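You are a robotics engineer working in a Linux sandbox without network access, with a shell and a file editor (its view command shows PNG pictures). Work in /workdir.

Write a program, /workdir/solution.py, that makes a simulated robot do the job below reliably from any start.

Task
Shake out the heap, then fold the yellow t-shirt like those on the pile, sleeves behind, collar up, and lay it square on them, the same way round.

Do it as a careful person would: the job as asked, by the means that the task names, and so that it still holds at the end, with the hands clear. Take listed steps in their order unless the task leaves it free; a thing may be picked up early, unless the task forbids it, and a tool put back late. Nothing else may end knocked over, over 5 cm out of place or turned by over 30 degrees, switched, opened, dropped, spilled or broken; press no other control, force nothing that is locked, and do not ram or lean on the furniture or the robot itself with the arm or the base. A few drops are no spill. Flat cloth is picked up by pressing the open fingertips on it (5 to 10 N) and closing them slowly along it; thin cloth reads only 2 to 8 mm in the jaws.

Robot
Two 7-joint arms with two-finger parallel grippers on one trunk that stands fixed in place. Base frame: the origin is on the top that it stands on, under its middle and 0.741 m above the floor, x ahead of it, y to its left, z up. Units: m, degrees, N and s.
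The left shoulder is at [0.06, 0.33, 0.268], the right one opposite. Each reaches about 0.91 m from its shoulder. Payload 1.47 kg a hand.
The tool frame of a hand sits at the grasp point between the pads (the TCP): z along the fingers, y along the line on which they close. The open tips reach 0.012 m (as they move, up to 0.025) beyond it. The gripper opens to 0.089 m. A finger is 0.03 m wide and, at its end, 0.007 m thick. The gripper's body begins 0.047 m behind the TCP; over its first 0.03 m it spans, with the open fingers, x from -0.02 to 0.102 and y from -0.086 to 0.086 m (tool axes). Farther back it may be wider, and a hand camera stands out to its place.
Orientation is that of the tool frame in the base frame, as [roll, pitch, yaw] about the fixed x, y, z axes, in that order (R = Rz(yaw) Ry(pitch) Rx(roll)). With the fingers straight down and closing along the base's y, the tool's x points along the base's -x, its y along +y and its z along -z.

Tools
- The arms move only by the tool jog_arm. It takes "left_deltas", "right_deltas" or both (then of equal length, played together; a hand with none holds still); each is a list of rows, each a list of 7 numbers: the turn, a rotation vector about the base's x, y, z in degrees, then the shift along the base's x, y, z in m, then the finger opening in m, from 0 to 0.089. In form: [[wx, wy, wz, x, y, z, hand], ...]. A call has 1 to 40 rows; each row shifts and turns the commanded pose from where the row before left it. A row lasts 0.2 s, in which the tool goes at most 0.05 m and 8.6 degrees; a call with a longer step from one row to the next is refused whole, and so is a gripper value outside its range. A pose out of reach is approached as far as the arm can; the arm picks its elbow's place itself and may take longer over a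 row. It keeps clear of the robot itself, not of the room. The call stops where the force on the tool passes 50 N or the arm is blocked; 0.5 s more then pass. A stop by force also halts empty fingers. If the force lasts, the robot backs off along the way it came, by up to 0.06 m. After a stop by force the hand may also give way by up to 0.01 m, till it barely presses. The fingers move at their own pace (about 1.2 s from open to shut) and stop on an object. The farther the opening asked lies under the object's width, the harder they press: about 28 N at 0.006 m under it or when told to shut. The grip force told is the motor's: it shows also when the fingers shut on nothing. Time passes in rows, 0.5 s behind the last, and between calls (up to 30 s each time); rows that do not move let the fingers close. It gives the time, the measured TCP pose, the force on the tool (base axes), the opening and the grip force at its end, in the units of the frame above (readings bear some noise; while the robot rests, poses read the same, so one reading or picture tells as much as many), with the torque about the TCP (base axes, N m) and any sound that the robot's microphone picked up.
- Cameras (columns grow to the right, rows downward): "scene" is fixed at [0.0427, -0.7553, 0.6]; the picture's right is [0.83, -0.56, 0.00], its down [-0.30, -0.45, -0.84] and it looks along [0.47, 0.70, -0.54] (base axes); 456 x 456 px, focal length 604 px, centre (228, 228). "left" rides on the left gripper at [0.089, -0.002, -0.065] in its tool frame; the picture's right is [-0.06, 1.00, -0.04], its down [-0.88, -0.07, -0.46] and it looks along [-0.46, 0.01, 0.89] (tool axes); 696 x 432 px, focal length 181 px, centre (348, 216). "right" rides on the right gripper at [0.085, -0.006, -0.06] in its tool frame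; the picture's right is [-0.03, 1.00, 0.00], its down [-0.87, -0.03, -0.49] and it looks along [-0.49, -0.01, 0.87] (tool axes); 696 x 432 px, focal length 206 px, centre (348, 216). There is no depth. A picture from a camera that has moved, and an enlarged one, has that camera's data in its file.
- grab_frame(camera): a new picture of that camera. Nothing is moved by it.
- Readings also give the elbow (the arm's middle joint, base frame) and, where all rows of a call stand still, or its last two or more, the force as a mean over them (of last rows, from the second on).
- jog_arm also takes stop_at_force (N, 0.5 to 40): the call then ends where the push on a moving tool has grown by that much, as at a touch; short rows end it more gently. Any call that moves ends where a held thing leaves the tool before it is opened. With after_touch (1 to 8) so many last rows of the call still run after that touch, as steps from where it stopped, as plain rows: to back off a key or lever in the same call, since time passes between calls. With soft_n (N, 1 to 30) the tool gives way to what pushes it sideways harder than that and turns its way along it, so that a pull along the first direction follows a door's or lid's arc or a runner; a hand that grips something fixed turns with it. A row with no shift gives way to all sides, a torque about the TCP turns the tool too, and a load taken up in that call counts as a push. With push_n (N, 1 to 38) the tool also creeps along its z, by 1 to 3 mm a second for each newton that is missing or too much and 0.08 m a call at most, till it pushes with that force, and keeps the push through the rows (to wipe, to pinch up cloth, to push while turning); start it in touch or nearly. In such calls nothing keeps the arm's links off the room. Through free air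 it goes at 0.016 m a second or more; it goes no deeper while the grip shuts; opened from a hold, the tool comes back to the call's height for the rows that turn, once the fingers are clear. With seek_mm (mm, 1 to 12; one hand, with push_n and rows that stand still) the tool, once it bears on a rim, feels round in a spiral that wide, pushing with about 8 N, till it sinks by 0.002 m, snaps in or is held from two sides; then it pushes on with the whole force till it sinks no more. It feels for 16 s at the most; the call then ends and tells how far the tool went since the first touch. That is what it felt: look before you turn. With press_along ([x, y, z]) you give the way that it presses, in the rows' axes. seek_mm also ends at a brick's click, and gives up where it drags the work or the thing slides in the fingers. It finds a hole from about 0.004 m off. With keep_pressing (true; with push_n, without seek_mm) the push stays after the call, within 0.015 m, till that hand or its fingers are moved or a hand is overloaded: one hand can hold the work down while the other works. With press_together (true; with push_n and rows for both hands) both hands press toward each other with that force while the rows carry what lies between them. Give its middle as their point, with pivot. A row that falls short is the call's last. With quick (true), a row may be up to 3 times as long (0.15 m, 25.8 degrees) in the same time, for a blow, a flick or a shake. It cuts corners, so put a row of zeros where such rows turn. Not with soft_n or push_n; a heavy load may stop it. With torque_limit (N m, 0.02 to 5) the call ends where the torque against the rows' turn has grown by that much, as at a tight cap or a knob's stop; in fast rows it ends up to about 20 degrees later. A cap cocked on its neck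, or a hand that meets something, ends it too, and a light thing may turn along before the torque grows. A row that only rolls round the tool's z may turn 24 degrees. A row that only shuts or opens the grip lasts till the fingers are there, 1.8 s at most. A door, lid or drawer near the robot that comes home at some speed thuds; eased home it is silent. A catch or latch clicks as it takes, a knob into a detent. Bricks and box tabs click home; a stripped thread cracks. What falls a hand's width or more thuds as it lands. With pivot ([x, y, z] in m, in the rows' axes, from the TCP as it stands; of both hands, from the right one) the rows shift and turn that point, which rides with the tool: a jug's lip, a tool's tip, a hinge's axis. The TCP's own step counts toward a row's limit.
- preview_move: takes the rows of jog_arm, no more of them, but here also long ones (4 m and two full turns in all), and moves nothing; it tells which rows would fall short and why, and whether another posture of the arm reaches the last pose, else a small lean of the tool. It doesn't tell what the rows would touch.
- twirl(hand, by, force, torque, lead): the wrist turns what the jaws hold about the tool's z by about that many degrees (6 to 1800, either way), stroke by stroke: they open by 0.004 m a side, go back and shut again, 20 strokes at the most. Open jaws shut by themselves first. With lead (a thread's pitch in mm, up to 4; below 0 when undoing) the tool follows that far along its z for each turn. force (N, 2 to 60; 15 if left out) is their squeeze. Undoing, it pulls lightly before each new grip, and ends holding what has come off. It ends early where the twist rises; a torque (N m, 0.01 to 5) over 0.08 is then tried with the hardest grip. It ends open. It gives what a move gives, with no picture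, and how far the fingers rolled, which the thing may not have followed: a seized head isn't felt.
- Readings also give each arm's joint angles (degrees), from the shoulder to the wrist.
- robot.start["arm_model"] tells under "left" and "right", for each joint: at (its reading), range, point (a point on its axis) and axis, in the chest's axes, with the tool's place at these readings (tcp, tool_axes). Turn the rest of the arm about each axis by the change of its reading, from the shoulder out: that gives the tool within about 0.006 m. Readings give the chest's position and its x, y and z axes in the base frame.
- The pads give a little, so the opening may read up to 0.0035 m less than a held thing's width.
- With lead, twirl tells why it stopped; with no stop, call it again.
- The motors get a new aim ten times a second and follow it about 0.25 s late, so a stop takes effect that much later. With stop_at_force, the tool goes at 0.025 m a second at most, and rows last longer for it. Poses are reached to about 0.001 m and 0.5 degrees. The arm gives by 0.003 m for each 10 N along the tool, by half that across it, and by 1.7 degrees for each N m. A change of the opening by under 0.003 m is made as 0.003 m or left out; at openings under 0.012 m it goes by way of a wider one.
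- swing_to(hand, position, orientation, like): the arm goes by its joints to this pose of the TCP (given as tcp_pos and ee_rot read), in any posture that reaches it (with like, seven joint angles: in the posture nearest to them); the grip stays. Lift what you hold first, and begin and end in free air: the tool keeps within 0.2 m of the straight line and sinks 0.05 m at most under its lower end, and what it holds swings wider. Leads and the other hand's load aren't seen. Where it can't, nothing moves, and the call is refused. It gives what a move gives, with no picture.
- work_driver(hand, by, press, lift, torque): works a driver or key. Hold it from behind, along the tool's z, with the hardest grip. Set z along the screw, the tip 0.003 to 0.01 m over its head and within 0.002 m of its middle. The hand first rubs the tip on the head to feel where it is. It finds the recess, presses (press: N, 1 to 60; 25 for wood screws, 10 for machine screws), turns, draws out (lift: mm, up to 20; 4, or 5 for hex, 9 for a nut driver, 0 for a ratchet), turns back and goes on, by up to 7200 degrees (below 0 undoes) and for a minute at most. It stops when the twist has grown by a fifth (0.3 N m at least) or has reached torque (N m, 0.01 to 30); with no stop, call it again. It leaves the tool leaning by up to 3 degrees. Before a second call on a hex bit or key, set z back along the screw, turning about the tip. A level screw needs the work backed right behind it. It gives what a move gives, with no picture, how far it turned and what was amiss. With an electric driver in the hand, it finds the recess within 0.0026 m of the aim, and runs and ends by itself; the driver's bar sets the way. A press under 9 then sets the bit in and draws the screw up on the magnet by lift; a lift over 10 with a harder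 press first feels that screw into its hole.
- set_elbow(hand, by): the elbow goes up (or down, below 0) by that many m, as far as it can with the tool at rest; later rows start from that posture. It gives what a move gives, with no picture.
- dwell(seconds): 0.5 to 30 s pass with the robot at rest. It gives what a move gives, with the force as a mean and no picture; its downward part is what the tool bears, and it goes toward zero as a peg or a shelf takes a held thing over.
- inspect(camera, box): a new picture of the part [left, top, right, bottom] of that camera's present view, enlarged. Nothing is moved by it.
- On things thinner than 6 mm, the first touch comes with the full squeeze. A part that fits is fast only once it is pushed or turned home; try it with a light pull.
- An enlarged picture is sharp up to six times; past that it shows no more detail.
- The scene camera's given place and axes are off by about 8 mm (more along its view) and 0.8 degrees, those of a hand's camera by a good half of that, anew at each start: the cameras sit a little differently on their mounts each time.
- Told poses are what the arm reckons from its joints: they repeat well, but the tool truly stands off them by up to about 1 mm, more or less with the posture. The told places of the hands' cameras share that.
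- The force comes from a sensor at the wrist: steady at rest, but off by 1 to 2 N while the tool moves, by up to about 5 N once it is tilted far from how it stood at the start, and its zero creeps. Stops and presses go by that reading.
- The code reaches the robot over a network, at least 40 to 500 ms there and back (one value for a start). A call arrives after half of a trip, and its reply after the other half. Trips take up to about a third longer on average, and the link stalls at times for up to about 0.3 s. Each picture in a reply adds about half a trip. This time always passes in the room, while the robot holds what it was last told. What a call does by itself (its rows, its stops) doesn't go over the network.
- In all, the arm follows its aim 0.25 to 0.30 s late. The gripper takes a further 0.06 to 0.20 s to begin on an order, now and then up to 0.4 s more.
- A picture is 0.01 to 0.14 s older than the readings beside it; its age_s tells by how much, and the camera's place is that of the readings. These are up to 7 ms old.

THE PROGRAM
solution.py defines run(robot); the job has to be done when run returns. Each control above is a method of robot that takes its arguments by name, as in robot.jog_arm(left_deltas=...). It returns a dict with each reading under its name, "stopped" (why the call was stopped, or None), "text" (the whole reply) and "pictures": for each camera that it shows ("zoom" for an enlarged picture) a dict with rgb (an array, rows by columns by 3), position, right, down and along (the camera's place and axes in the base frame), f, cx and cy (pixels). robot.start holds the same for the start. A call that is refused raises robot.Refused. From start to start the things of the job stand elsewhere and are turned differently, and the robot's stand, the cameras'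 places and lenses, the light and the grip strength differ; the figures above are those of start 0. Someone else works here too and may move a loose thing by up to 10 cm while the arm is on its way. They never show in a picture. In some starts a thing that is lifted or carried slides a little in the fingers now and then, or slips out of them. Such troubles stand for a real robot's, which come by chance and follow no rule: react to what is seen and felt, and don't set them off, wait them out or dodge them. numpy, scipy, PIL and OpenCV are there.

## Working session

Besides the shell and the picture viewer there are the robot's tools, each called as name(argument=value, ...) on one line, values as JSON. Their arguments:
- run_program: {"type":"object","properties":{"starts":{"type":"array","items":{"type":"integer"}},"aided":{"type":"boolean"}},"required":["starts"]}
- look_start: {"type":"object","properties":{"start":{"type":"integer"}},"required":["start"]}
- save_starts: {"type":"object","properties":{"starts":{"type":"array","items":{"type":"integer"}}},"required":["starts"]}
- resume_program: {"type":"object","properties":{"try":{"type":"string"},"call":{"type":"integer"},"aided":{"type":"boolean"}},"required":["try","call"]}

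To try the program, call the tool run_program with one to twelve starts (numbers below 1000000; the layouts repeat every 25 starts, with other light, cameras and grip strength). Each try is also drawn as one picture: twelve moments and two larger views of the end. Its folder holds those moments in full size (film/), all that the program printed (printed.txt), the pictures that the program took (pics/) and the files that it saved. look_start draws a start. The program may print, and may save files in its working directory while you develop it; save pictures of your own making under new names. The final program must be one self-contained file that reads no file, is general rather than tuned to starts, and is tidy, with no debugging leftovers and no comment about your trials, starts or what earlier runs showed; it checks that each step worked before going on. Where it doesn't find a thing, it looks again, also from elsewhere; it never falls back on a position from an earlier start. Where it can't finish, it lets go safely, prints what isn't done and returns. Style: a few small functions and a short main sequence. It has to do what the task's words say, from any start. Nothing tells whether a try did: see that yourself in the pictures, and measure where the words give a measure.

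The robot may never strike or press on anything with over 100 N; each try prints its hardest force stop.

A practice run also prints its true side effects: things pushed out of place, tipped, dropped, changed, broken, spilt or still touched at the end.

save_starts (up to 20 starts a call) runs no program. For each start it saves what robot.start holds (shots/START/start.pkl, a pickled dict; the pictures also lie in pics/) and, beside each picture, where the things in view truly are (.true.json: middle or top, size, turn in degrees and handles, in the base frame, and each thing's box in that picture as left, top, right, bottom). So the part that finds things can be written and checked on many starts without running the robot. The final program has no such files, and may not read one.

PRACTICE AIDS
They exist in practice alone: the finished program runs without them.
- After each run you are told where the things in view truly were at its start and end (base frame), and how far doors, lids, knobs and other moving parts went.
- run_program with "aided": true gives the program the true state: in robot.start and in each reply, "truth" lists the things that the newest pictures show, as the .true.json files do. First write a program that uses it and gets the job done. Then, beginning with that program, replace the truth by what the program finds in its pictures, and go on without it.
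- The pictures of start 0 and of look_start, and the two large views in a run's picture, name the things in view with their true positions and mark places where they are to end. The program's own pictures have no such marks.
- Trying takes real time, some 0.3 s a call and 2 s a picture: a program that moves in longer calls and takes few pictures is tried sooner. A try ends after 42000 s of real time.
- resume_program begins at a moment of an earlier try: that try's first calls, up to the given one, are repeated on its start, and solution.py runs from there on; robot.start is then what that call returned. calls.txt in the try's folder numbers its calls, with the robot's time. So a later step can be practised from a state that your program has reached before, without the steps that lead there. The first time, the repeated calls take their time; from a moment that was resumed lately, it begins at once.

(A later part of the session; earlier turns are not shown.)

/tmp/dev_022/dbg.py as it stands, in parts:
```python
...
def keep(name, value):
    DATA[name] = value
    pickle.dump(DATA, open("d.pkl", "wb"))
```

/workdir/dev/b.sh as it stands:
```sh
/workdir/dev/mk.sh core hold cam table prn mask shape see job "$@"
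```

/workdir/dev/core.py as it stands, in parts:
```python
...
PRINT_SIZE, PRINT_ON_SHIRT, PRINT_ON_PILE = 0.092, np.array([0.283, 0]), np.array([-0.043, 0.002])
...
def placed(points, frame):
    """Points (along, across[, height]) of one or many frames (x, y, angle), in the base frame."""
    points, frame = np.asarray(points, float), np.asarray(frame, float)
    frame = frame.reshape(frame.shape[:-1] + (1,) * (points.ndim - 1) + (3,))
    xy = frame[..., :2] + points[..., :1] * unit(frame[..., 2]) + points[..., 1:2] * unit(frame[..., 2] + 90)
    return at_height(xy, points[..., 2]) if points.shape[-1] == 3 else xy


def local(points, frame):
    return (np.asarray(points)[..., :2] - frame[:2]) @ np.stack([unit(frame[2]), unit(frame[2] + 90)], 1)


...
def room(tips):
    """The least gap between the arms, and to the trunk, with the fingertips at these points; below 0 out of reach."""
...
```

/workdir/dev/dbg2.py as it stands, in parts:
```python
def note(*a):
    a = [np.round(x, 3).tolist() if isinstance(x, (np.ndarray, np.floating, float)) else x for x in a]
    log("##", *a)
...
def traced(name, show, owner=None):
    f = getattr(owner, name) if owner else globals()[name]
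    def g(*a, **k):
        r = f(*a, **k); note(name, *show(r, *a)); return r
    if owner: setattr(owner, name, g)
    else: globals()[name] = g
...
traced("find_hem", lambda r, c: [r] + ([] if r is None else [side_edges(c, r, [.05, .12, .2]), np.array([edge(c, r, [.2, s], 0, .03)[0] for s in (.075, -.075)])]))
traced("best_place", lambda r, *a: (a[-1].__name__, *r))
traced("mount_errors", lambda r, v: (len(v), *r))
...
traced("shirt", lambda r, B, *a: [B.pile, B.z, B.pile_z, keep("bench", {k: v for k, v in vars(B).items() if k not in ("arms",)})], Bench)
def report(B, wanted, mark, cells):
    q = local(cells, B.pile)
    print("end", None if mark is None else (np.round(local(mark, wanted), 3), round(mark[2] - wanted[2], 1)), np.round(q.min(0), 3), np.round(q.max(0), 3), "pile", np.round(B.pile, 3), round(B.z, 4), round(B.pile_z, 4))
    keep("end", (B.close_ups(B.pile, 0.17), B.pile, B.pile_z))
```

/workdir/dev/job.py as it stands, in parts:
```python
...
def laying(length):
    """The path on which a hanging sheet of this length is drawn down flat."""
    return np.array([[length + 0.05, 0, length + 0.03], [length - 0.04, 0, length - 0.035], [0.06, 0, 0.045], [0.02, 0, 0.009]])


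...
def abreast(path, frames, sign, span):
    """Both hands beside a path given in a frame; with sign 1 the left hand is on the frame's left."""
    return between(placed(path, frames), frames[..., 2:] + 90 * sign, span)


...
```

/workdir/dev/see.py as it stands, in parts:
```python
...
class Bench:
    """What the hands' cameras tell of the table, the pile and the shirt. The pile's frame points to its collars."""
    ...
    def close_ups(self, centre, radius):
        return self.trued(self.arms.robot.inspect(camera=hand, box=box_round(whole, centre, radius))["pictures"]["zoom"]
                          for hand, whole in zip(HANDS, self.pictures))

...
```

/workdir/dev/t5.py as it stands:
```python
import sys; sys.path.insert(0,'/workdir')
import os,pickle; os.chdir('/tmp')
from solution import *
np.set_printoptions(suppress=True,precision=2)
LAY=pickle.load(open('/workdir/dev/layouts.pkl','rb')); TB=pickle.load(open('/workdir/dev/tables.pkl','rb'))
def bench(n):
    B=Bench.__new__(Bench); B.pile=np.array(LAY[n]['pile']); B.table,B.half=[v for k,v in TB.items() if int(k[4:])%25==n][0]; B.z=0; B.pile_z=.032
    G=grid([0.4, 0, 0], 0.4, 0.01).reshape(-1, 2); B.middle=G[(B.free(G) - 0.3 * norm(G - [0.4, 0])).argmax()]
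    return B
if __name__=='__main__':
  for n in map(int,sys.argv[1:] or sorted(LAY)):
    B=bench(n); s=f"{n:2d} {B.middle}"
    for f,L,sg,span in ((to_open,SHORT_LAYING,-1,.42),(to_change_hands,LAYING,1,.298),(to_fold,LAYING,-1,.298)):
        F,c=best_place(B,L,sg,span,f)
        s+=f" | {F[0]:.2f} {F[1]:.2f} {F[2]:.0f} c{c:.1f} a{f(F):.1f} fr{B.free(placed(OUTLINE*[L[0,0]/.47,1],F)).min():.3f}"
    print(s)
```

```bash
cd /workdir; cat dev/cam.py dev/table.py dev/prn.py dev/mask.py
```

```text
# ---------------------------------------------------------------- pictures

def project(picture, points):
    """Columns and rows of base-frame points; far outside the picture for those behind the camera."""
    ray = np.asarray(points, float) - picture["position"]
    depth = np.maximum(ray @ picture["along"], 1e-3)[..., None]
    return np.stack([ray @ picture["right"], ray @ picture["down"]], -1) * picture["f"] / depth + [picture["cx"], picture["cy"]]


def remounted(picture, error):
    """The picture with its camera shifted and turned a little, in the camera's own axes."""
    names = ("right", "down", "along")
    axes = np.array([picture[name] for name in names])
    turned = Rotation.from_rotvec(error[3:]).apply(np.eye(3)) @ axes
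    return {**picture, **dict(zip(names, turned)), "position": picture["position"] + error[:3] @ axes}


def on_level(picture, pixels, height):
    """The points at a height that these pixels show."""
    rays = (pixels - [picture["cx"], picture["cy"]]) / picture["f"] @ [picture["right"], picture["down"]] + picture["along"]
    return (picture["position"] + rays * (height - picture["position"][2]) / rays[..., 2:])[..., :2]


def box_round(picture, centre, radius):
    """The part of a picture that shows a round patch of the table."""
    size = np.array(picture["rgb"].shape[1::-1])
    rim = project(picture, at_height(centre[:2] + radius * unit(np.arange(0, 360, 20)), 0.01))
    box = size * min(1, (np.ptp(rim, axis=0) / size).max())
    corner = np.clip((rim.min(0) + rim.max(0) - box) / 2, 0, size - box)
    return [int(v) for v in (*corner, *(corner + box))]


def grid(frame, half, cell):
    """The base-frame points of a square raster round a frame; rows run across it, columns along it."""
    steps = np.arange(-half, half + cell / 2, cell)
    return placed(np.stack(np.meshgrid(steps, steps), -1), frame)


def from_above(picture, points, height):
    """A hand picture's log colours at the points of a level raster, and where they are seen clear of the fingers."""
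    points = at_height(points, height)
    pixels = (project(picture, points) - 0.5).astype(np.float32)
    colours = cv2.remap(picture["rgb"].astype(np.float32), pixels, None, cv2.INTER_LINEAR,
                        borderMode=cv2.BORDER_REPLICATE)
    seen = np.all((pixels >= 0) & (pixels <= np.array(picture["rgb"].shape[1::-1]) - 1), -1)
    return np.log(colours + 12), seen & past_fingers(picture, points)


def past_fingers(picture, points):
    """Whether the lines of sight to these points pass the open fingers."""
    tcp, axes = picture["tcp"][0], picture["tcp"][1].as_matrix()
    eye, ray = (picture["position"] - tcp) @ axes, (points - picture["position"]) @ axes
    crossing = eye + ray * eye[0] / np.maximum(-ray[..., :1], 1e-6)
    return crossing[..., 2] > np.interp(np.abs(crossing[..., 1]), [0.029, 0.03, 0.075, 0.15], [-0.025, 0.036, 0.036, -0.025])


def blur(image, sigma):
    return cv2.GaussianBlur(np.asarray(image, np.float32), (0, 0), sigma)


def grown(mask, cells):
    """The mask grown by so many cells, or shrunk if below 0."""
    if cells < 0:
        return ~grown(~mask, -cells)
    return cv2.distanceTransform((~mask).astype(np.uint8), cv2.DIST_L2, 5) <= cells


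def largest(mask, where=True):
    """The patch of the mask that has the most cells in a region."""
    labels = ndimage.label(mask)[0]
    return mask & (labels == np.bincount(labels[mask & where], minlength=1).argmax())


def agreed(masks, seen):
    """The cells that are in the masks of all views that see them."""
    return np.any(seen, 0) & np.all(np.array(masks) | ~np.array(seen), 0)


def light(colours):
    return colours[..., :2].mean(-1)


def off_robot(points):
    """How far points of the table lie from the feet of the arms and of the trunk."""
    plates = [off_box(points[..., :2] - base, [0.085, 0.068]) for base in BASE.values()]
    return np.min(plates + [norm(points[..., :2]) - 0.06], 0)


def off_box(points, half):
    beyond = np.abs(points) - half
    return norm(np.maximum(beyond, 0)) + np.minimum(beyond.max(-1), 0)


def find_table(pictures, height):
    """The frame of the table's top, along its grain, and its half sizes as far as it is seen."""
    points = grid([0.3, 0, 0], 0.9, 0.004)
    near = (norm(points) < 0.42) & (points[..., 0] > 0.16)
    wood, seen, slopes = [], [], 0
    for picture in pictures:
        colours, visible = from_above(picture, points, height)
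        colours = blur(np.log(np.exp(colours) + [0, 0, 80]), 1)
        colours -= np.median(colours[visible & near], 0)
        dy, dx = np.gradient(light(colours))
        steep = np.hypot(*np.gradient(colours, axis=(0, 1))).max(-1)
        wood.append((light(colours) > -0.55) & (steep < 0.06))
        seen.append(visible & (points[..., 0] > 0.16))
        slopes = slopes + visible * (dx + 1j * dy) ** 2 / (dx ** 2 + dy ** 2 + 1e-5)
    top = grown(largest(grown(agreed(wood, seen), -5), near), 7)
    grain = np.degrees(np.angle(slopes[grown(top, -6)].sum())) / 2 + 90
    cells = np.vstack([points[top], *[base - [0.08, 0] for base in BASE.values()] * 101])

    def box_at(angle):
        turned = local(cells, [0, 0, angle])
        low, high = np.sort(turned, 0)[[100, -101]]
        rim = np.abs(off_box(turned - (low + high) / 2, (high - low) / 2) + 0.006) < 0.006
        return rim.sum(), np.r_[placed((low + high) / 2, [0, 0, angle]), angle], (high - low) / 2

    return max(map(box_at, grain + np.arange(-8, 8, 0.5)), key=lambda box: box[0])[1:]


def chroma(colours):
    return np.ascontiguousarray(colours[..., ::2] - colours[..., 1:2])


def print_chroma(points):
    """The look of the pinwheel on a shirt's chest, at points along and across from its middle."""
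    red, blue, white, yellow = (0.9, -0.1), (-0.2, 0.4), (0, -0.05), (0.1, -0.8)
    sectors = np.float32([white, blue, white, red])[(bearing(points) // 45).astype(int) % 4]
    return np.where(np.abs(points).max(-1, keepdims=True) < PRINT_SIZE / 2, sectors, np.float32(yellow))


def find_print(picture, height, around, radius):
    """The frame of the best pinwheel near a point, up to a half turn, and how well it matches (1 at best)."""
    points = grid([*around[:2], 0], radius + 0.06, 0.004)
    colours, seen = from_above(picture, points, height)
    best = (-1, None)
    for angle in range(0, 180, 10):
        pattern = blur(print_chroma(grid([0, 0, -angle], 0.06, 0.004)), 0.7)
        match = cv2.matchTemplate(chroma(colours), pattern, cv2.TM_CCOEFF_NORMED) * seen[15:-15, 15:-15]
        if match.max() > best[0]:
            best = match.max(), np.r_[points[15:-15, 15:-15].reshape(-1, 2)[match.argmax()], angle]
    pattern = blur(print_chroma(grid([0, 0, 0], 0.06, 0.0005)), 2.5)[::3, ::3]

    def mismatch(change):
        patch = from_above(picture, grid(best[1] + change * [0.002, 0.002, 3], 0.06, 0.0015), height)[0]
        return -cv2.matchTemplate(chroma(patch), pattern, cv2.TM_CCOEFF_NORMED).item()

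    fit = optimize.minimize(mismatch, np.zeros(3), method="Nelder-Mead", options={"initial_simplex": np.eye(4, 3), "xatol": 0.02})
    return best[1] + fit.x * [0.002, 0.002, 3], -fit.fun


def tidied(mask, gap=2, thin=3):
    """The largest patch of the mask, without gaps, holes and thin parts."""
    closed = grown(ndimage.binary_fill_holes(grown(mask, gap)), -gap)
    return grown(largest(grown(closed, -thin)), 1.5 * thin) & closed


def roughness(colours, seen):
    """How much more the light varies along the raster's rows than it does on bare wood."""
    rough = np.log(blur(np.abs(cv2.Sobel(blur(light(colours), 1.4), -1, 2, 0)), 1.5) + 1e-4)
    return seen * np.minimum(rough - np.percentile(blur(rough, 3)[seen], 25), 1.5) if seen.any() else 0 * rough


def rimmed(colours, seen, patch):
    """A generous patch cut back to the dark specks of the cloth and the dark line round it."""
    dark = blur(light(colours), 2) - blur(light(colours), 0.6)
    dark -= np.clip(ndimage.median_filter(dark, (1, 41)), -0.012, 0.012)
    marks = seen & grown(patch, 2) & (dark > min(np.percentile(dark[patch], 88), 0.025))
    return tidied(marks | grown(patch, -16), gap=7)


def cloth_odds(colours, cloth, wood):
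    """Log odds that a cell is cloth rather than wood, by hues learnt from two samples; shading does not count."""
    colours = blur(colours, 0.7)
    if cloth.any():
        cloth = cloth & (norm(chroma(colours) - np.median(chroma(colours)[cloth], 0)) < 0.25)
    if min(cloth.sum(), wood.sum()) < 100:
        return 0
    cloth, wood = colours[cloth], colours[wood]
    spread = (np.cov(cloth.T) + np.cov(wood.T) + 1e-4 * np.eye(3)) / 2
    shading, contrast = spread.sum(0) / norm(spread.sum(0)), cloth.mean(0) - wood.mean(0)
    way = np.linalg.solve(spread + np.outer(shading, shading), contrast)
    return np.clip((colours - wood.mean(0) - contrast / 2) @ way, -5, 5) * min(contrast @ way / 16, 1)


def find_cloth(pictures, points, height, inside):
    """The points that are cloth in all pictures, of a raster along the grain: wood is smooth that way, cloth is not.

    inside tells how far each point lies inside the part of the table that is searched."""
    views, seen = zip(*[from_above(picture, points, height) for picture in pictures])
    floor = [(inside < 0.025) & (light(view) < np.percentile(light(view), 75) - 0.9) for view in views]
    seen = [s & (inside > 0.003) & ~grown(f, 2) for s, f in zip(seen, floor)]
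    clear = [grown(s, -4) for s in seen]
    rough = sum(map(roughness, views, clear)) / np.maximum(np.sum(clear, 0), 1)
    mask = seed = tidied(blur(rough, 3) > 0.6, thin=12)
    if not seed.any():
        return points[seed]

    def sorted_by_hue(hints, smooth, near):
        cloth = grown(mask, -6) | grown(seed, -14)
        wood = (blur(rough, 2.5) < smooth) & grown(mask, near) & ~grown(mask, 3)
        odds = [cloth_odds(view, s & cloth, s & wood) + hint for view, s, hint in zip(views, clear, hints)]
        return tidied(agreed([tidied(s & (blur(o, 0.8) > 0)) for o, s in zip(odds, seen)], seen))

    texture = np.where(np.any(clear, 0), np.clip(5 * (rough - 0.68), -3, 1), -1)
    for sample in ((0.25, 500), (0.5, 500), (0.9, 30)):
        mask = sorted_by_hue([texture] * len(views), *sample)
    rims = [rimmed(view, s, mask | seed) for view, s in zip(views, seen)]
    return points[sorted_by_hue([4.0 * grown(rim, -1) + 4.0 * grown(rim, -12) - 2 for rim in rims], 0.9, 30)]
```

```bash
cd /workdir; cat dev/shape.py dev/see.py; cat dev/mk.sh dev/v.py dev/e.py dev/t29.py dev/lint.py
```

```text
# ---------------------------------------------------------------- the shirt's shape

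CELL = 0.002


def edge(cells, frame, start, direction, width=0.05):
    """Where the cloth ends, going from a point of a frame in a direction; in that frame's coordinates."""
    lane = local(local(cells, frame), np.r_[start, direction])
    inside = (lane[:, 0] > 0) * np.maximum(1 - np.abs(2 * lane[:, 1] / width), 0)
    return start + unit(direction) * inside.sum() * CELL ** 2 * 2 / width


def far_corners(cells, used):
    """Two places to take the cloth by: just inside pointed corners that lie far apart, other than the last pair."""
    rim = cells[spatial.ConvexHull(cells).vertices]
    distances = norm(rim[:, None] - cells)
    blunt = 0.25 * (distances < 0.04).sum(1) * CELL ** 2 / (np.pi * 0.04 ** 2)
    again = (norm(rim[:, None] - np.reshape(used, (-1, 2))) < 0.08).any(1)
    merit = norm(rim[:, None] - rim) - blunt - blunt[:, None] - again * again[:, None]
    return np.array([cells[distances[k] < 0.038].mean(0) for k in np.unravel_index(merit.argmax(), merit.shape)])


def find_hem(cells):
    """The frame at the middle of the hem, pointing up the shirt; None unless the lower body lies open."""
    def fit(angle):
        along, across = local(cells[::3], np.r_[0, 0, angle]).T
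        start = np.quantile(along, min(0.03 * WIDTH / CELL ** 2 / len(cells), 1)) - 0.03
        along, across = along[along < start + 0.2], across[along < start + 0.2]
        middle = np.median(across)
        inside = (np.abs(across - middle) < WIDTH / 2) & (along > start)
        misfit = 1 + (len(inside) - 2 * inside.sum()) * 3 * CELL ** 2 / (0.2 * WIDTH)
        return misfit, np.r_[placed([start, middle], [0, 0, angle]), angle]

    misfit, hem = min(map(fit, range(360)), key=lambda found: found[0])
    return hem if misfit < 0.12 else None


def hem_corner(cells, hem, side):
    """The place to pinch at a corner of the hem."""
    across = edge(cells, hem, [0.045, 0], 90 * side)[1]
    return placed([edge(cells, hem, [0.1, across - 0.04 * side], 180)[0] + 0.011, across - 0.011 * side, 0], hem)


def side_edges(cells, frame, stations):
    """How far across the left and the right edge lie, at some distances along a frame."""
    return np.array([[edge(cells, frame, [along, 0], 90 * side)[1] for along in stations] for side in (1, -1)])


def centred(cells, frame, stations):
    """The frame moved onto the hem, and onto the line that runs between the side edges and through the collar."""
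    points = local(cells, frame)
    collar = points[points[:, 0] > points[:, 0].max() - 0.05].mean(0)
    slope, across = np.polyfit([*stations, collar[0]], [*side_edges(cells, frame, stations).mean(0), collar[1]], 1)
    start = edge(cells, frame, [0.1, across], 180, 0.14)
    return np.r_[placed(start, frame), frame[2] + np.degrees(slope)]


# ---------------------------------------------------------------- the bench

def looking(left, right):
    """Both hands' poses, from their fingertips' x, y, z, the bearing of the camera and the lean toward it."""
    return {hand: np.r_[view[:4], view[4] * unit(view[3])] for hand, view in zip(HANDS, (left, right))}


SURVEYS = [looking([0.39, 0.21, 0.55, -30, 24], [0.39, -0.26, 0.55, 11, 17]),
           looking([0.33, 0.4, 0.55, 30, 10], [0.33, -0.4, 0.55, -30, 10]),
           looking([0.5, 0.2, 0.5, -20, 20], [0.5, -0.2, 0.5, 20, 20])]


def mount_errors(views):
    """The errors of both cameras' mounts that make views (camera, picture, frame) of a print agree, and its height."""
    def misfits(guess):
        rows = []
        for camera, picture, frame in views:
            pixels = project(picture, placed([[0, 0, PILE_HEIGHT], [0.05, 0, PILE_HEIGHT]], frame))
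            middle, ahead = on_level(remounted(picture, guess[4:].reshape(2, 6)[camera]), pixels, guess[3])
            rows += [*(middle - guess[:2]) / 0.0007, wrap(2 * (bearing(ahead - middle) - guess[2]))]
        return np.r_[rows, guess[4:] / np.tile([0.004, 0.004, 0.006, 0.008, 0.008, 0.008], 2)]

    fit = optimize.least_squares(misfits, np.r_[views[0][2], PILE_HEIGHT, np.zeros(12)])
    if np.abs(fit.fun).max() > 6:
        raise Failed("the views of the pile do not agree")
    return fit.x[4:].reshape(2, 6), fit.x[3]


class Bench:
    """What the hands' cameras tell of the table, the pile and the shirt. The pile's frame points to its collars."""

    def __init__(self, arms):
        self.arms, self.errors = arms, np.zeros((2, 6))
        mark = self.search_print()
        views = []
        for height, heading in ((0.45, 25), (0.2, 25), (0.2, 140), (0.45, 140)):
            self.stand_round(mark, height, heading)
            for camera, picture in enumerate(self.close_ups(mark, 0.13)):
                frame, match = find_print(picture, PILE_HEIGHT, mark, 0.04)
                if match > 0.8:
                    views.append((camera, picture, frame))
        if len(views) < 5:
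            raise Failed("the pile is not seen clearly")
        self.errors, self.pile_z = mount_errors(views)
        self.z = self.pile_z - PILE_HEIGHT
        self.stand(SURVEYS[0])
        self.table, self.half = find_table(self.pictures, self.z)
        mark[2] += 180 * (local(self.cloth(mark, 0.17, self.pile_z, self.on_table), mark)[:, 0].sum() < 0)
        self.pile = np.r_[placed(-PRINT_ON_PILE, mark), mark[2]]
        points = grid([0.4, 0, 0], 0.4, 0.01).reshape(-1, 2)
        self.middle = points[(self.free(points) - 0.3 * norm(points - [0.4, 0])).argmax()]

    def felt(self, height):
        """Corrects the table's height by that of fingertips which bear on cloth."""
        if abs(height - 0.003 - self.pile_z + PILE_HEIGHT) < 0.008:
            self.z = min(height - 0.003, self.z + 0.002)

    def on_table(self, points):
        return np.minimum(-off_box(local(points, self.table), self.half), off_robot(points))

    def free(self, points):
        """How far points lie inside the free part of the table."""
        return np.minimum(self.on_table(points), off_box(local(points, self.pile), PILE_HALF))

    def stand(self, poses):
        """Takes the open hands to these poses and a picture with each."""
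        self.arms.opening.update(dict.fromkeys(HANDS, OPEN))
        self.arms.travel(poses)
        self.pictures = self.trued(self.arms.robot.grab_frame(camera=hand)["pictures"][hand] for hand in HANDS)

    def stand_round(self, point, height, heading):
        tips = [np.r_[max(point[0], 0.33), point[1] + 0.22 * side, height] for side in (1, -1)]
        self.stand({hand: np.r_[tip, -side * heading, 15 * unit(bearing(point[:2] - tip[:2]))]
                    for hand, tip, side in zip(HANDS, tips, (1, -1))})

    def trued(self, pictures):
        return [{**remounted(picture, error), "tcp": self.arms.tcp(hand)}
                for hand, picture, error in zip(HANDS, pictures, self.errors)]

    def close_ups(self, centre, radius):
        return self.trued(self.arms.robot.inspect(camera=hand, box=box_round(whole, centre, radius))["pictures"]["zoom"]
                          for hand, whole in zip(HANDS, self.pictures))

    def cloth(self, centre, radius, height, region):
        points = grid([*centre[:2], self.table[2]], radius, CELL)
        return find_cloth(self.close_ups(centre, radius), points, height, region(points))

    def print_near(self, frame, height, radius):
        """The frame of a print near this one and turned like it, as both cameras see it; None if there is none."""
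        found = [find_print(picture, height, frame, radius) for picture in self.close_ups(frame, radius + 0.09)]
        best = max(match for _, match in found)
        frames = [np.r_[f[:2], frame[2] + wrap(2 * (f[2] - frame[2])) / 2] for f, match in found if match > best - 0.12]
        return np.mean(frames, 0) if best > 0.65 else None

    def search_print(self):
        for survey in SURVEYS:
            self.stand(survey)
            for picture in self.pictures:
                mark = self.print_near(find_print(picture, PILE_HEIGHT, [0.3, 0], 0.6)[0], PILE_HEIGHT, 0.04)
                if mark is not None:
                    return mark
        raise Failed("the pile is not to be seen")

    def shirt(self):
        """The points of the table that the shirt covers. The pile is found anew too, as it may have been moved."""
        for survey in SURVEYS:
            self.stand(survey)
            mark = self.print_near(np.r_[placed(PRINT_ON_PILE, self.pile), self.pile[2]], self.pile_z, 0.12)
            if mark is None:
                continue
            self.pile = np.r_[placed(-PRINT_ON_PILE, mark), mark[2]]
            centre, radius = self.middle, 0.35 if survey is SURVEYS[0] else 0.55
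            for _ in range(3):
                cells = self.cloth(centre, radius, self.z + 0.004, self.free)
                if len(cells) * CELL ** 2 < 0.015:
                    break
                middle, reach = cv2.minEnclosingCircle(cells.astype(np.float32))
                if 0.02 < radius - reach - norm(middle - centre) and radius < reach + 0.14:
                    return cells
                centre, radius = np.array(middle), reach + 0.06
        raise Failed("the shirt or the pile is not to be seen")
#!/bin/bash
cd /workdir/dev; cat $(for f in "$@"; do echo $f.py; done) > ../solution.py; python3 -c "import sys; sys.path.insert(0,'/workdir'); import solution"
# contact sheet of mask overlays: v.py out cols size run:idx,idx ...
import sys,cv2,glob,numpy as np
out,cols,size=sys.argv[1],int(sys.argv[2]),int(sys.argv[3]); ims=[]
for a in sys.argv[4:]:
    r,*rest=a.split(':'); d=sorted(glob.glob(f'/workdir/runs/*{r}'))[-1]
    fs=sorted(glob.glob(d+'/v_c*.png'))
    if rest and rest[0]: fs=[fs[int(k)] for k in rest[0].split(',') if int(k)<len(fs)]
    sides=rest[1] if len(rest)>1 else 'r'
    for f in fs:
        im=cv2.imread(f); w=im.shape[1]//2
        for s in sides:
            p=cv2.resize(im[:,w:] if s=='r' else im[:,:w],(size,size),interpolation=cv2.INTER_AREA)
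            cv2.putText(p,r+' '+f[-6:-4]+s,(3,14),0,.45,(255,255,255),1); ims.append(p)
while len(ims)%cols: ims.append(0*ims[0])
cv2.imwrite(out,np.vstack([np.hstack(ims[i:i+cols]) for i in range(0,len(ims),cols)]))
# end views in the pile frame: e.py out cols size run...
import sys; sys.path.insert(0,'/workdir')
import os,pickle,glob; os.chdir('/tmp')
from solution import *
out,cols,size=sys.argv[1],int(sys.argv[2]),int(sys.argv[3]); ims=[]
for r in sys.argv[4:]:
    d=sorted(glob.glob(f'/workdir/runs/*{r}'))[-1]; D=pickle.load(open(d+'/d.pkl','rb'))
    if 'end' not in D: continue
    P,pile,z=D['end']
    for p in P:
        c,_=from_above(p,grid(pile,.16,.32/(size-1)),z+.02); im=np.clip(np.exp(c)-12,0,255).astype(np.uint8)[...,::-1].copy()
        for h,col in ((PILE_HALF,(255,0,0)),):
            a=((.16-h)/.32*size).astype(int); cv2.rectangle(im,tuple(a),tuple(size-a),col)
        im=np.ascontiguousarray(np.rot90(im[::-1])); cv2.putText(im,r,(3,14),0,.5,(255,255,255)); ims.append(im)
while len(ims)%cols: ims.append(0*ims[0])
cv2.imwrite(out,np.vstack([np.hstack(ims[i:i+cols]) for i in range(0,len(ims),cols)]))
from t20 import *
T=lambda a,F,s: abreast([[a,0,0]],np.array(F),s,.298)
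print([(room(T(.011,F,-1))[0].round(3),strain(T(.011,F,-1)).round(2)) for F in ([.272,-.025,306],[.272,-.034,307],[.287,-.014,304],[.293,.066,294],[.522,-.377,133],[.314,-.027,317])])
ims=[]
for n in sorted(LAY):
    if n==14: continue
    B=bench(n); s=f'{n:2d}'
    O=np.vstack([np.clip(OUTLINE,[0,-.17],[.3,.17]),[[0,.22],[0,-.22]]]); F=best_place(B,O,-1,.42,to_take(.275,1)); w=abreast(laying(.32),F,-1,.42)
    H=np.r_[placed([.285,-.015],F),F[2]+183]
    s+=f" {F} r{room(T(.011,H,-1))[0]*1000:.0f},{room(w).min()*100:.0f} b{B.free(placed(np.clip(O,[0,-.16],[1,.16]),F)).min()*100:.0f} w{B.free(placed(O,F)).min()*100:.0f} l{lean_for('left',w['left'])[-1]:.0f},{lean_for('right',w['right']).min():.0f}"
    G=best_place(B,OUTLINE,-1,.298,to_fold); w=abreast(laying(LENGTH),G,-1,.298)
    s+=f" | {G} {to_fold(G):.1f} r{room(w).min()*100:.0f},{room(abreast(LIFTING,G,-1,MIDDLE_SPAN)).min()*1000:.0f} b{B.free(placed(np.clip(OUTLINE,[0,-.16],[1,.16]),G)).min()*100:.0f} l{lean_for('left',w['left'])[-1]:.0f}"
    print(' '.join(s.split()))
import ast,sys,builtins,symtable
src=open('/workdir/solution.py').read()
top=symtable.symtable(src,'s','exec')
names={s.get_name() for s in top.get_symbols() if s.is_assigned() or s.is_imported() or s.is_namespace()}|set(dir(builtins))
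used=set()
def walk(t):
    for s in t.get_symbols():
        if s.is_global() and s.is_referenced():
            used.add(s.get_name())
            if s.get_name() not in names: print('undefined',s.get_name(),'in',t.get_name())
        if t.get_type()=='function' and s.is_local() and not s.is_referenced() and s.get_name()!='_' and not any(s.get_name() in c.get_identifiers() for c in t.get_children()): print('unused local',s.get_name(),'in',t.get_name())
    for c in t.get_children(): walk(c)
walk(top)
print('unused',[s.get_name() for s in top.get_symbols() if s.get_name() not in used and not s.is_referenced()])
T=ast.parse(src); attrs={n.attr for n in ast.walk(T) if isinstance(n,ast.Attribute)}
print('unused methods',[f.name for c in T.body if isinstance(c,ast.ClassDef) for f in c.body if isinstance(f,ast.FunctionDef) and f.name not in attrs and f.name!='__init__'])
print('long',[i+1 for i,l in enumerate(src.split('\n')) if len(l)>120])
```

```bash
cd /workdir; python3 - <<'E'
s=open('dev/dbg2.py').read()
s=s.replace('traced("best_place", lambda r, *a: (a[-1].__name__, *r))','traced("best_place", lambda r, B, o, sign, span, aft: (aft.__name__, r, sign, "room", room(abreast(laying(o[:, 0].max()), r, sign, span))))')
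i=s.index('def report')
s=s[:i]+'''traced("to_fold", lambda r, F: [], None) if 0 else None
_check_pile = check_pile
def check_pile(B):
    got = {}
    pn, cl = B.print_near, B.cloth
    B.print_near = lambda *a: got.setdefault("mark", pn(*a))
    B.cloth = lambda *a: got.setdefault("cells", cl(*a))
    try:
        _check_pile(B)
    finally:
        del B.print_near, B.cloth
        wanted, mark = np.r_[placed(PRINT_ON_PILE, B.pile), B.pile[2]], got["mark"]
        q = local(got["cells"], B.pile)
        print("end t=%.0f" % B.arms.reading["t"], None if mark is None else (np.round(local(mark, wanted), 3).tolist(), float(round(mark[2] - wanted[2], 1))), np.round(q.min(0), 3), np.round(q.max(0), 3), "pile", np.round(B.pile, 3), round(B.z, 4), round(B.pile_z, 4))
        keep("end", (B.close_ups(B.pile, 0.17), B.pile, B.pile_z))
_put_down = put_down
def put_down(arms, bench):
    import sys
    e = sys.exc_info()[1]
    if e is not None:
        print("FAILED t=%.0f" % arms.reading["t"], e); note("FAILED", str(e))
    return _put_down(arms, bench)
LIMIT = 400
class Over(Exception): pass
_shirt = Bench.shirt
def shirt(self):
    r = _shirt(self)
    if self.arms.reading["t"] > LIMIT: raise Over
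    return r
Bench.shirt = shirt
_run = run
def run(robot):
    try: _run(robot)
    except Over: print("OVER")
'''
s=s.replace('traced("to_fold", lambda r, F: [], None) if 0 else None\n','')
open('dev/dbg2.py','w').write(s)
E
dev/b.sh dbg dbg2; python3 dev/lint.py | head; cat dev/t20.py; cat dev/t27.py | head -40; ls runs | tail -20
```

```text
unused local elbow in arm_balls
unused local .0 in genexpr
unused local first in jog
unused local step in move
unused local turn in move
unused local .0 in genexpr
unused local way in travel
unused local by in shift
unused local rows in shift
unused local .0 in genexpr
from t5 import *
def draw(B,frames,label,S=240):
    im=np.full((S,S,3),40,np.uint8)
    def px(p): p=np.asarray(p); return np.stack([S/2-p[...,1]*S/1.3-10, S*0.85-p[...,0]*S/1.3],-1).astype(np.int32)
    sq=np.array([[1,1],[1,-1],[-1,-1],[-1,1]])
    cv2.fillPoly(im,[px(placed(sq*B.half,B.table))],(150,180,210))
    cv2.fillPoly(im,[px(placed(sq*PILE_HALF,B.pile))],(0,200,230)); cv2.line(im,tuple(px(B.pile[:2])),tuple(px(placed([.11,0],B.pile))),(0,0,0))
    for b in [*BASE.values(),[0,0]]: cv2.circle(im,tuple(px(b)),int(.065*S/1.3),(255,255,255),-1)
    for F,c in zip(frames,[(255,0,0),(0,0,255)]):
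        cv2.polylines(im,[px(placed(OUTLINE*[.75 if c[1] else 1,1],F))],True,c)
    cv2.putText(im,label,(3,12),0,.42,(255,255,255)); return im
if __name__=='__main__':
  ims=[]
  for n in sorted(LAY):
    if n==14: continue
    B=bench(n); fs=[];s=str(n)
    fs=[best_place(B,OUTLINE,.33,1,.298,to_change_hands),best_place(B,OUTLINE,LENGTH,-1,.298,to_fold)]
    body=lambda F,L:B.free(placed(np.clip(OUTLINE,[0,-.16],[L,.16]),F)).min()*100
    print(n,fs[0],'%.1f %.1f  b%.0f w%.0f'%(strain(on_both_sides(HEM_GRIP,fs[0],1)),strain(on_both_sides(HEM_GRIP,fs[0],-1)),body(fs[0],.33),B.free(placed(OUTLINE,fs[0])).min()*100),fs[1],'%.1f b%.0f w%.0f'%(to_fold(fs[1]),body(fs[1],1),B.free(placed(OUTLINE,fs[1])).min()*100),[int(lean_for(h,w[0])) for sd in (1,-1) for h,w in shared_out(side_fold(fs[1],sd)).items()],[int(lean_for(h,w).max()) for h,w in abreast(laying(LENGTH),fs[1],-1,.298).items()])
    ims.append(draw(B,fs,s))
  cv2.imwrite('/tmp/a.png',np.vstack([np.hstack(ims[i:i+6]) for i in range(0,24,6)]))
# compare the present find_cloth with references on everything; show the worst
from t26 import *
import solution
def cuffs(a):
    if ':' not in a: c=MASKS[a]['T']['own_corners']
    else: c=[v['T']['own_corners'] for k,v in MASKS.items() if k.endswith('s0') and int(k[4:7])%25==int(a.split(':')[0])%25][0]
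    c=np.array(c)[2:,:2]; return np.r_[c.mean(0),bearing(c[1]-c[0])],c
HEAP=local(case('645:2')[4],cuffs('645:2')[0])
names=[k for k in MASKS if k!='022_219_s6']+[f"{d.split('start')[-1].split('/')[0]}:{int(d[-6:-4])}" for d in sorted(glob.glob('/workdir/runs/0[23][90]*/c[0-9]*.pkl')) if d[-6:-4]!='00' and d[-11:-8] not in('502','602')]
C={}
for a in names:
    P,pts,z,reg,o=case(a); heap=a.endswith('s0') or a[-2:] in (':1',':2')
    C[a]=[{k:v for k,v in p.items()} for p in P],pts.astype(np.float32),z,reg.astype(np.float32),placed(HEAP,cuffs(a)[0]) if heap else o,heap
def score():
    res=[]
    for a,(P,pts,z,reg,o,heap) in C.items():
        c=find_cloth(P,pts,z,reg)
        d=max(spatial.cKDTree(c).query(o[::3])[0].max(),spatial.cKDTree(o).query(c[::3])[0].max()) if len(c) else 1
        e=norm(far_corners(c,[])[:,None]-cuffs(a)[1]).min(0).max() if heap and len(c)>9 else 0
        res.append((max(d,2*e),a,c,heap,e))
    res.sort(key=lambda r:-r[0])
    print(*[np.round(1000*np.percentile([r[i] for r in res if r[3]==h],[50,75,90,97,100])).tolist() for h,i in ((True,0),(True,4),(False,0))])
    return res
if __name__=='__main__':
  base=dict(getattr(solution,'Q',{}))
  for arg in sys.argv[1:] or ['']:
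    if base: Q.update(base); Q.update(eval(f'dict({arg})'))
    print(arg,end=' '); res=score()
    if arg=='':
        for _,a,c,h,_ in res:
            if not h: C[a]=(*C[a][:4],c,h)
  ims=[]
  for d,a,c,_,e in res[:21]:
    P,pts,z,reg,o,_=C[a]; pts=case(a)[1]; h=(len(pts)-1)*CELL/2; F=np.r_[pts.mean((0,1)),bearing(pts[0,1]-pts[0,0])]
    ims+=show(P,pts,z,[o[np.abs(local(o,F)).max(1)<h],c],'r',250,f'{a} {d:.3f} {e:.3f} ')
  sheet(ims,7,os.environ.get('O','/tmp/a.png'))
027_start431
028_start14
029_start500
029_start501
029_start502
029_start503
029_start504
029_start505
030_start602
030_start606
030_start607
030_start608
030_start618
030_start620
030_start622
030_start623
030_start627
030_start631
030_start645
030_start647
```

run_program(starts=[526,527,528,529,530,532])

```text
start 526: the program ran to its end; ended at 270 s after 158 calls; force stops 0; side effects: none; picture: runs/031_start526/film.png
truly, at the start (base frame, m): yellow t-shirt middle [0.461, -0.301, 0.022], its own corners (two of the hem, then the upper outer ends) [[0.424, -0.231, -0.008], [0.461, -0.293, -0.008], [0.392, -0.387, -0.009], [0.508, -0.219, -0.009]], the middle of its top edge [0.475, -0.387, -0.005], 21% lying open; folded t-shirt middle [0.29, 0.132, 0.021], turned 107.0 degrees; folded t-shirt middle [0.294, 0.138, 0.0], turned 105.0 degrees
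truly, at the end (base frame, m): yellow t-shirt middle [0.306, 0.142, 0.048], its own corners (two of the hem, then the upper outer ends) [[0.26, 0.082, 0.042], [0.227, 0.174, 0.052], [0.28, 0.097, 0.046], [0.242, 0.141, 0.05]], the middle of its top edge [0.194, 0.116, 0.033], 28% lying open
end t=265 ([0.006, -0.009], -1.5) [-0.123 -0.106] [0.111 0.105] pile [2.9100e-01 1.3500e-01 1.9707e+02] -0.0099 0.0275

start 527: the program ran to its end; ended at 420 s after 277 calls; force stops 0; side effects: none; picture: runs/031_start527/film.png
truly, at the start (base frame, m): yellow t-shirt middle [0.257, -0.275, 0.031], its own corners (two of the hem, then the upper outer ends) [[0.229, -0.201, 0.001], [0.258, -0.268, 0.001], [0.178, -0.352, 0.0], [0.314, -0.2, 0.0]], the middle of its top edge [0.261, -0.362, 0.005], 21% lying open; folded t-shirt middle [0.385, 0.188, 0.031], turned 115.0 degrees; folded t-shirt middle [0.384, 0.2, 0.009], turned 113.0 degrees
truly, at the end (base frame, m): yellow t-shirt middle [0.368, -0.206, 0.009], its own corners (two of the hem, then the upper outer ends) [[0.15, -0.281, 0.002], [0.302, -0.217, 0.007], [0.584, -0.321, 0.014], [0.257, -0.066, 0.0]], the middle of its top edge [0.503, -0.088, 0.003], 65% lying open
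FAILED t=183 the fingers do not get hold of the cloth
STOP t=316.2 None ["right hand out of reach, approached as far as the arm can: row 6 (row 6: the arm would meet the robot's body; short by 0.004 m and 0.0 degrees)"]
STOP t=318.4 None ["right hand out of reach, approached as far as the arm can: row 1 (row 1: the arm would meet the robot's body; short by 0.013 m and 0.0 degrees)"]
FAILED t=318 the hands do not get down to the cloth
STOP t=330.6 None ["right hand out of reach, approached as far as the arm can: row 1 (row 1: the arm would meet the robot's body; short by 0.011 m and 0.0 degrees)"]
FAILED t=331 the hands do not get down to the cloth
STOP t=411.0 None ["right hand out of reach, approached as far as the arm can: row 18 (row 18: the arm would meet the robot's body; short by 0.022 m and 5.0 degrees)"]
FAILED t=411 the shirt slipped or the arms were stopped
STOP t=414.3 None ["right hand out of reach, approached as far as the arm can: row 2 (row 2: the arm would meet the robot's body; short by 0.015 m and 1.0 degrees)"]
OVER

start 528: the program ran to its end; ended at 204 s after 147 calls; force stops 0; side effects: none; picture: runs/031_start528/film.png
truly, at the start (base frame, m): yellow t-shirt middle [0.478, -0.181, 0.03], its own corners (two of the hem, then the upper outer ends) [[0.407, -0.146, 0.0], [0.474, -0.174, 0.0], [0.472, -0.291, -0.001], [0.468, -0.087, -0.001]], the middle of its top edge [0.54, -0.242, 0.004], 21% lying open; folded t-shirt middle [0.224, 0.201, 0.03], turned 112.0 degrees; folded t-shirt middle [0.227, 0.208, 0.008], turned 109.0 degrees
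truly, at the end (base frame, m): yellow t-shirt middle [0.233, 0.211, 0.054], its own corners (two of the hem, then the upper outer ends) [[0.17, 0.143, 0.05], [0.136, 0.232, 0.044], [0.161, 0.181, 0.046], [0.169, 0.218, 0.062]], the middle of its top edge [0.129, 0.167, 0.042], 28% lying open
end t=201 ([0.009, -0.003], -0.7) [-0.124 -0.109] [0.11  0.098] pile [  0.226   0.204 201.873] -0.0019 0.0361

start 529: the program ran to its end; ended at 188 s after 144 calls; force stops 0; side effects: none; picture: runs/031_start529/film.png
truly, at the start (base frame, m): yellow t-shirt middle [0.39, -0.269, 0.023], its own corners (two of the hem, then the upper outer ends) [[0.331, -0.216, -0.007], [0.388, -0.262, -0.007], [0.354, -0.373, -0.008], [0.407, -0.176, -0.008]], the middle of its top edge [0.432, -0.345, -0.004], 21% lying open; folded t-shirt middle [0.215, 0.068, 0.022], turned 102.0 degrees; folded t-shirt middle [0.219, 0.075, 0.001], turned 100.0 degrees
truly, at the end (base frame, m): yellow t-shirt middle [0.232, 0.074, 0.051], its own corners (two of the hem, then the upper outer ends) [[0.193, 0.033, 0.041], [0.153, 0.074, 0.037], [0.212, 0.03, 0.053], [0.164, 0.104, 0.049]], the middle of its top edge [0.112, 0.056, 0.034], 27% lying open
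end t=186 ([0.011, -0.014], -1.2) [-0.124 -0.101] [0.119 0.1  ] pile [2.16000e-01 7.10000e-02 1.92158e+02] -0.0091 0.0292

start 530: the program ran to its end; ended at 200 s after 146 calls; force stops 0; side effects: none; picture: runs/031_start530/film.png
truly, at the start (base frame, m): yellow t-shirt middle [0.397, -0.376, 0.024], its own corners (two of the hem, then the upper outer ends) [[0.338, -0.323, -0.006], [0.395, -0.368, -0.006], [0.362, -0.48, -0.006], [0.413, -0.283, -0.006]], the middle of its top edge [0.441, -0.451, -0.002], 20% lying open; folded t-shirt middle [0.252, 0.111, 0.024], turned 159.0 degrees; folded t-shirt middle [0.243, 0.117, 0.003], turned 157.0 degrees
truly, at the end (base frame, m): yellow t-shirt middle [0.253, 0.12, 0.048], its own corners (two of the hem, then the upper outer ends) [[0.267, 0.014, 0.046], [0.209, 0.043, 0.045], [0.235, 0.029, 0.047], [0.206, 0.088, 0.056]], the middle of its top edge [0.227, 0.017, 0.04], 28% lying open
STOP t=192.7 None ['right hand out of reach, approached as far as the arm can: row 6 (row 6: the arm is stretched; short by 0.029 m and 0.0 degrees)']
end t=198 ([0.002, -0.001], 2.9) [-0.125 -0.11 ] [0.112 0.097] pile [2.52000e-01 1.09000e-01 2.50523e+02] -0.008 0.0276

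start 532: the program ran to its end; ended at 307 s after 246 calls; force stops 0; side effects: none; picture: runs/031_start532/film.png
truly, at the start (base frame, m): yellow t-shirt middle [0.558, -0.257, 0.025], its own corners (two of the hem, then the upper outer ends) [[0.5, -0.203, -0.005], [0.556, -0.25, -0.005], [0.52, -0.361, -0.005], [0.576, -0.165, -0.005]], the middle of its top edge [0.599, -0.334, -0.001], 21% lying open; folded t-shirt middle [0.323, 0.069, 0.025], turned 153.0 degrees; folded t-shirt middle [0.32, 0.069, 0.004], turned 150.0 degrees
truly, at the end (base frame, m): yellow t-shirt middle [0.332, 0.1, 0.055], its own corners (two of the hem, then the upper outer ends) [[0.329, 0.011, 0.037], [0.273, 0.066, 0.041], [0.343, 0.025, 0.043], [0.289, 0.095, 0.064]], the middle of its top edge [0.269, 0.002, 0.037], 25% lying open
STOP t=216.8 None ['right hand out of reach, approached as far as the arm can: row 6 (row 6: the arm is stretched; short by 0.028 m and 0.0 degrees)']
end t=222 ([-0.024, -0.02], -3.0) [-0.138 -0.105] [0.095 0.098] pile [3.23000e-01 7.10000e-02 2.43474e+02] -0.0073 0.034
FAILED t=222 the shirt lies askew on the pile
FAILED t=258 the fingers do not get hold of the cloth
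FAILED t=270 the shirt or the pile is not to be seen
FAILED t=284 the shirt or the pile is not to be seen
FAILED t=301 the shirt or the pile is not to be seen
The shirt is not folded and on the pile: the shirt or the pile is not to be seen
```

```bash
cd /workdir; python3 dev/e.py /tmp/a.png 4 400 031_start526 031_start528 031_start529 031_start530 031_start532; for s in 527 532; do echo == $s; grep '##' runs/031_start$s/log.txt | grep -v 'find_print\|mount\| c[0-9][0-9] \|shirt \[' | cut -c1-260; done
```

```text
== 527
## find_hem None
## best_place <lambda> [0.37, -0.275, 90.0] -1 room [0.042, 0.063, 0.146, 0.119]
## pinch 0.04 [0.0076, 0.004] [0.005, 0.007]
## stretch 0.408
## find_hem [0.393, -0.014, 271.0] [[0.155, 0.156, 0.174], [-0.154, -0.159, -0.175]] [0.272, 0.281]
## best_place to_fold [0.586, -0.153, 172.5] -1 room [0.042, 0.11, 0.188, 0.188]
## pinch 0.032 [0.0047, 0.0021] [0.002, 0.002]
## find_hem [0.583, -0.149, 173.0] [[0.158, 0.159, 0.155], [-0.156, -0.158, -0.158]] [0.417, 0.421]
## centred [0.584, -0.151, 172.325] [[0.156, 0.159, 0.156, 0.202, 0.161], [-0.157, -0.159, -0.156, -0.19, -0.173]]
## pinch 0.03 [0.0036, 0.004] [0.003, 0.003]
## pinch 0.03 [0.0025, 0.0032] [0.004, 0.003]
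## centred [0.577, -0.15, 171.976] [[0.081, 0.075, 0.076, 0.077, 0.079], [-0.074, -0.079, -0.081, -0.081, -0.073]]
## pinch 0.07 [0.0044, 0.0047] [0.004, 0.003]
## pinch 0.07 [0.0061, 0.0051] [0.006, 0.004]
## FAILED the fingers do not get hold of the cloth
## find_hem None
## best_place <lambda> [0.37, -0.275, 90.0] -1 room [0.042, 0.063, 0.146, 0.119]
## pinch 0.04 [0.004, 0.0036] [0.002, 0.002]
## stretch 0.454
## find_hem None
## best_place <lambda> [0.37, -0.335, 90.0] -1 room [0.042, 0.063, 0.129, 0.12]
## pinch 0.04 [0.0044, 0.0036] [0.004, 0.008]
## stretch 0.429
## find_hem None
## best_place <lambda> [0.37, -0.335, 90.0] -1 room [0.042, 0.063, 0.129, 0.12]
## pinch 0.04 [0.0047, 0.0044] [0.003, 0.004]
## stretch 0.394
## find_hem None
## best_place <lambda> [0.37, -0.335, 90.0] -1 room [0.042, 0.063, 0.129, 0.12]
## FAILED the hands do not get down to the cloth
## find_hem None
## best_place <lambda> [0.37, -0.275, 90.0] -1 room [0.042, 0.063, 0.146, 0.119]
## FAILED the hands do not get down to the cloth
## find_hem None
## best_place <lambda> [0.37, -0.275, 90.0] -1 room [0.042, 0.063, 0.146, 0.119]
## pinch 0.04 [0.0047, 0.0032] [0.003, 0.008]
## stretch 0.421
## find_hem None
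## best_place <lambda> [0.37, -0.335, 90.0] -1 room [0.042, 0.063, 0.129, 0.12]
## pinch 0.04 [0.004, 0.0044] [0.003, 0.002]
## stretch 0.441
## FAILED the shirt slipped or the arms were stopped
== 532
## find_hem None
## best_place <lambda> [0.424, -0.39, 105.0] -1 room [0.073, 0.152, 0.16, 0.156]
## pinch 0.04 [0.0061, 0.0045] [-0.001, -0.003]
## stretch 0.404
## find_hem [0.377, -0.137, 285.0] [[0.16, 0.161, 0.184], [-0.161, -0.163, -0.177]] [0.265, 0.269]
## best_place to_fold [0.618, -0.245, -180.0] -1 room [0.022, 0.079, 0.18, 0.184]
## pinch 0.032 [0.0045, 0.0026] [-0.004, -0.004]
## find_hem [0.611, -0.255, 178.0] [[0.154, 0.156, 0.158], [-0.16, -0.156, -0.154]] [0.416, 0.419]
## centred [0.614, -0.255, 177.718] [[0.154, 0.157, 0.159, 0.202, 0.164], [-0.16, -0.156, -0.152, -0.173, -0.166]]
## pinch 0.03 [0.0029, 0.0045] [-0.002, -0.003]
## pinch 0.03 [0.0035, 0.0038] [-0.004, -0.003]
## centred [0.614, -0.258, 177.106] [[0.08, 0.074, 0.072, 0.076, 0.081], [-0.082, -0.071, -0.072, -0.075, -0.078]]
## pinch 0.07 [0.0038, 0.0067] [-0.003, -0.003]
## pinch 0.07 [0.0077, 0.007] [-0.002, -0.003]
## FAILED the shirt lies askew on the pile
## best_place <lambda> [0.169, -0.273, 7.5] 1.0 room [0.08, 0.064, 0.031, 0.03]
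## pinch 0.032 [0.0058, 0.0] [0.039, 0.043]
## pinch 0.032 [0.0064, 0.0] [0.039, 0.043]
## FAILED the fingers do not get hold of the cloth
## FAILED the shirt or the pile is not to be seen
## FAILED the shirt or the pile is not to be seen
## FAILED the shirt or the pile is not to be seen
```

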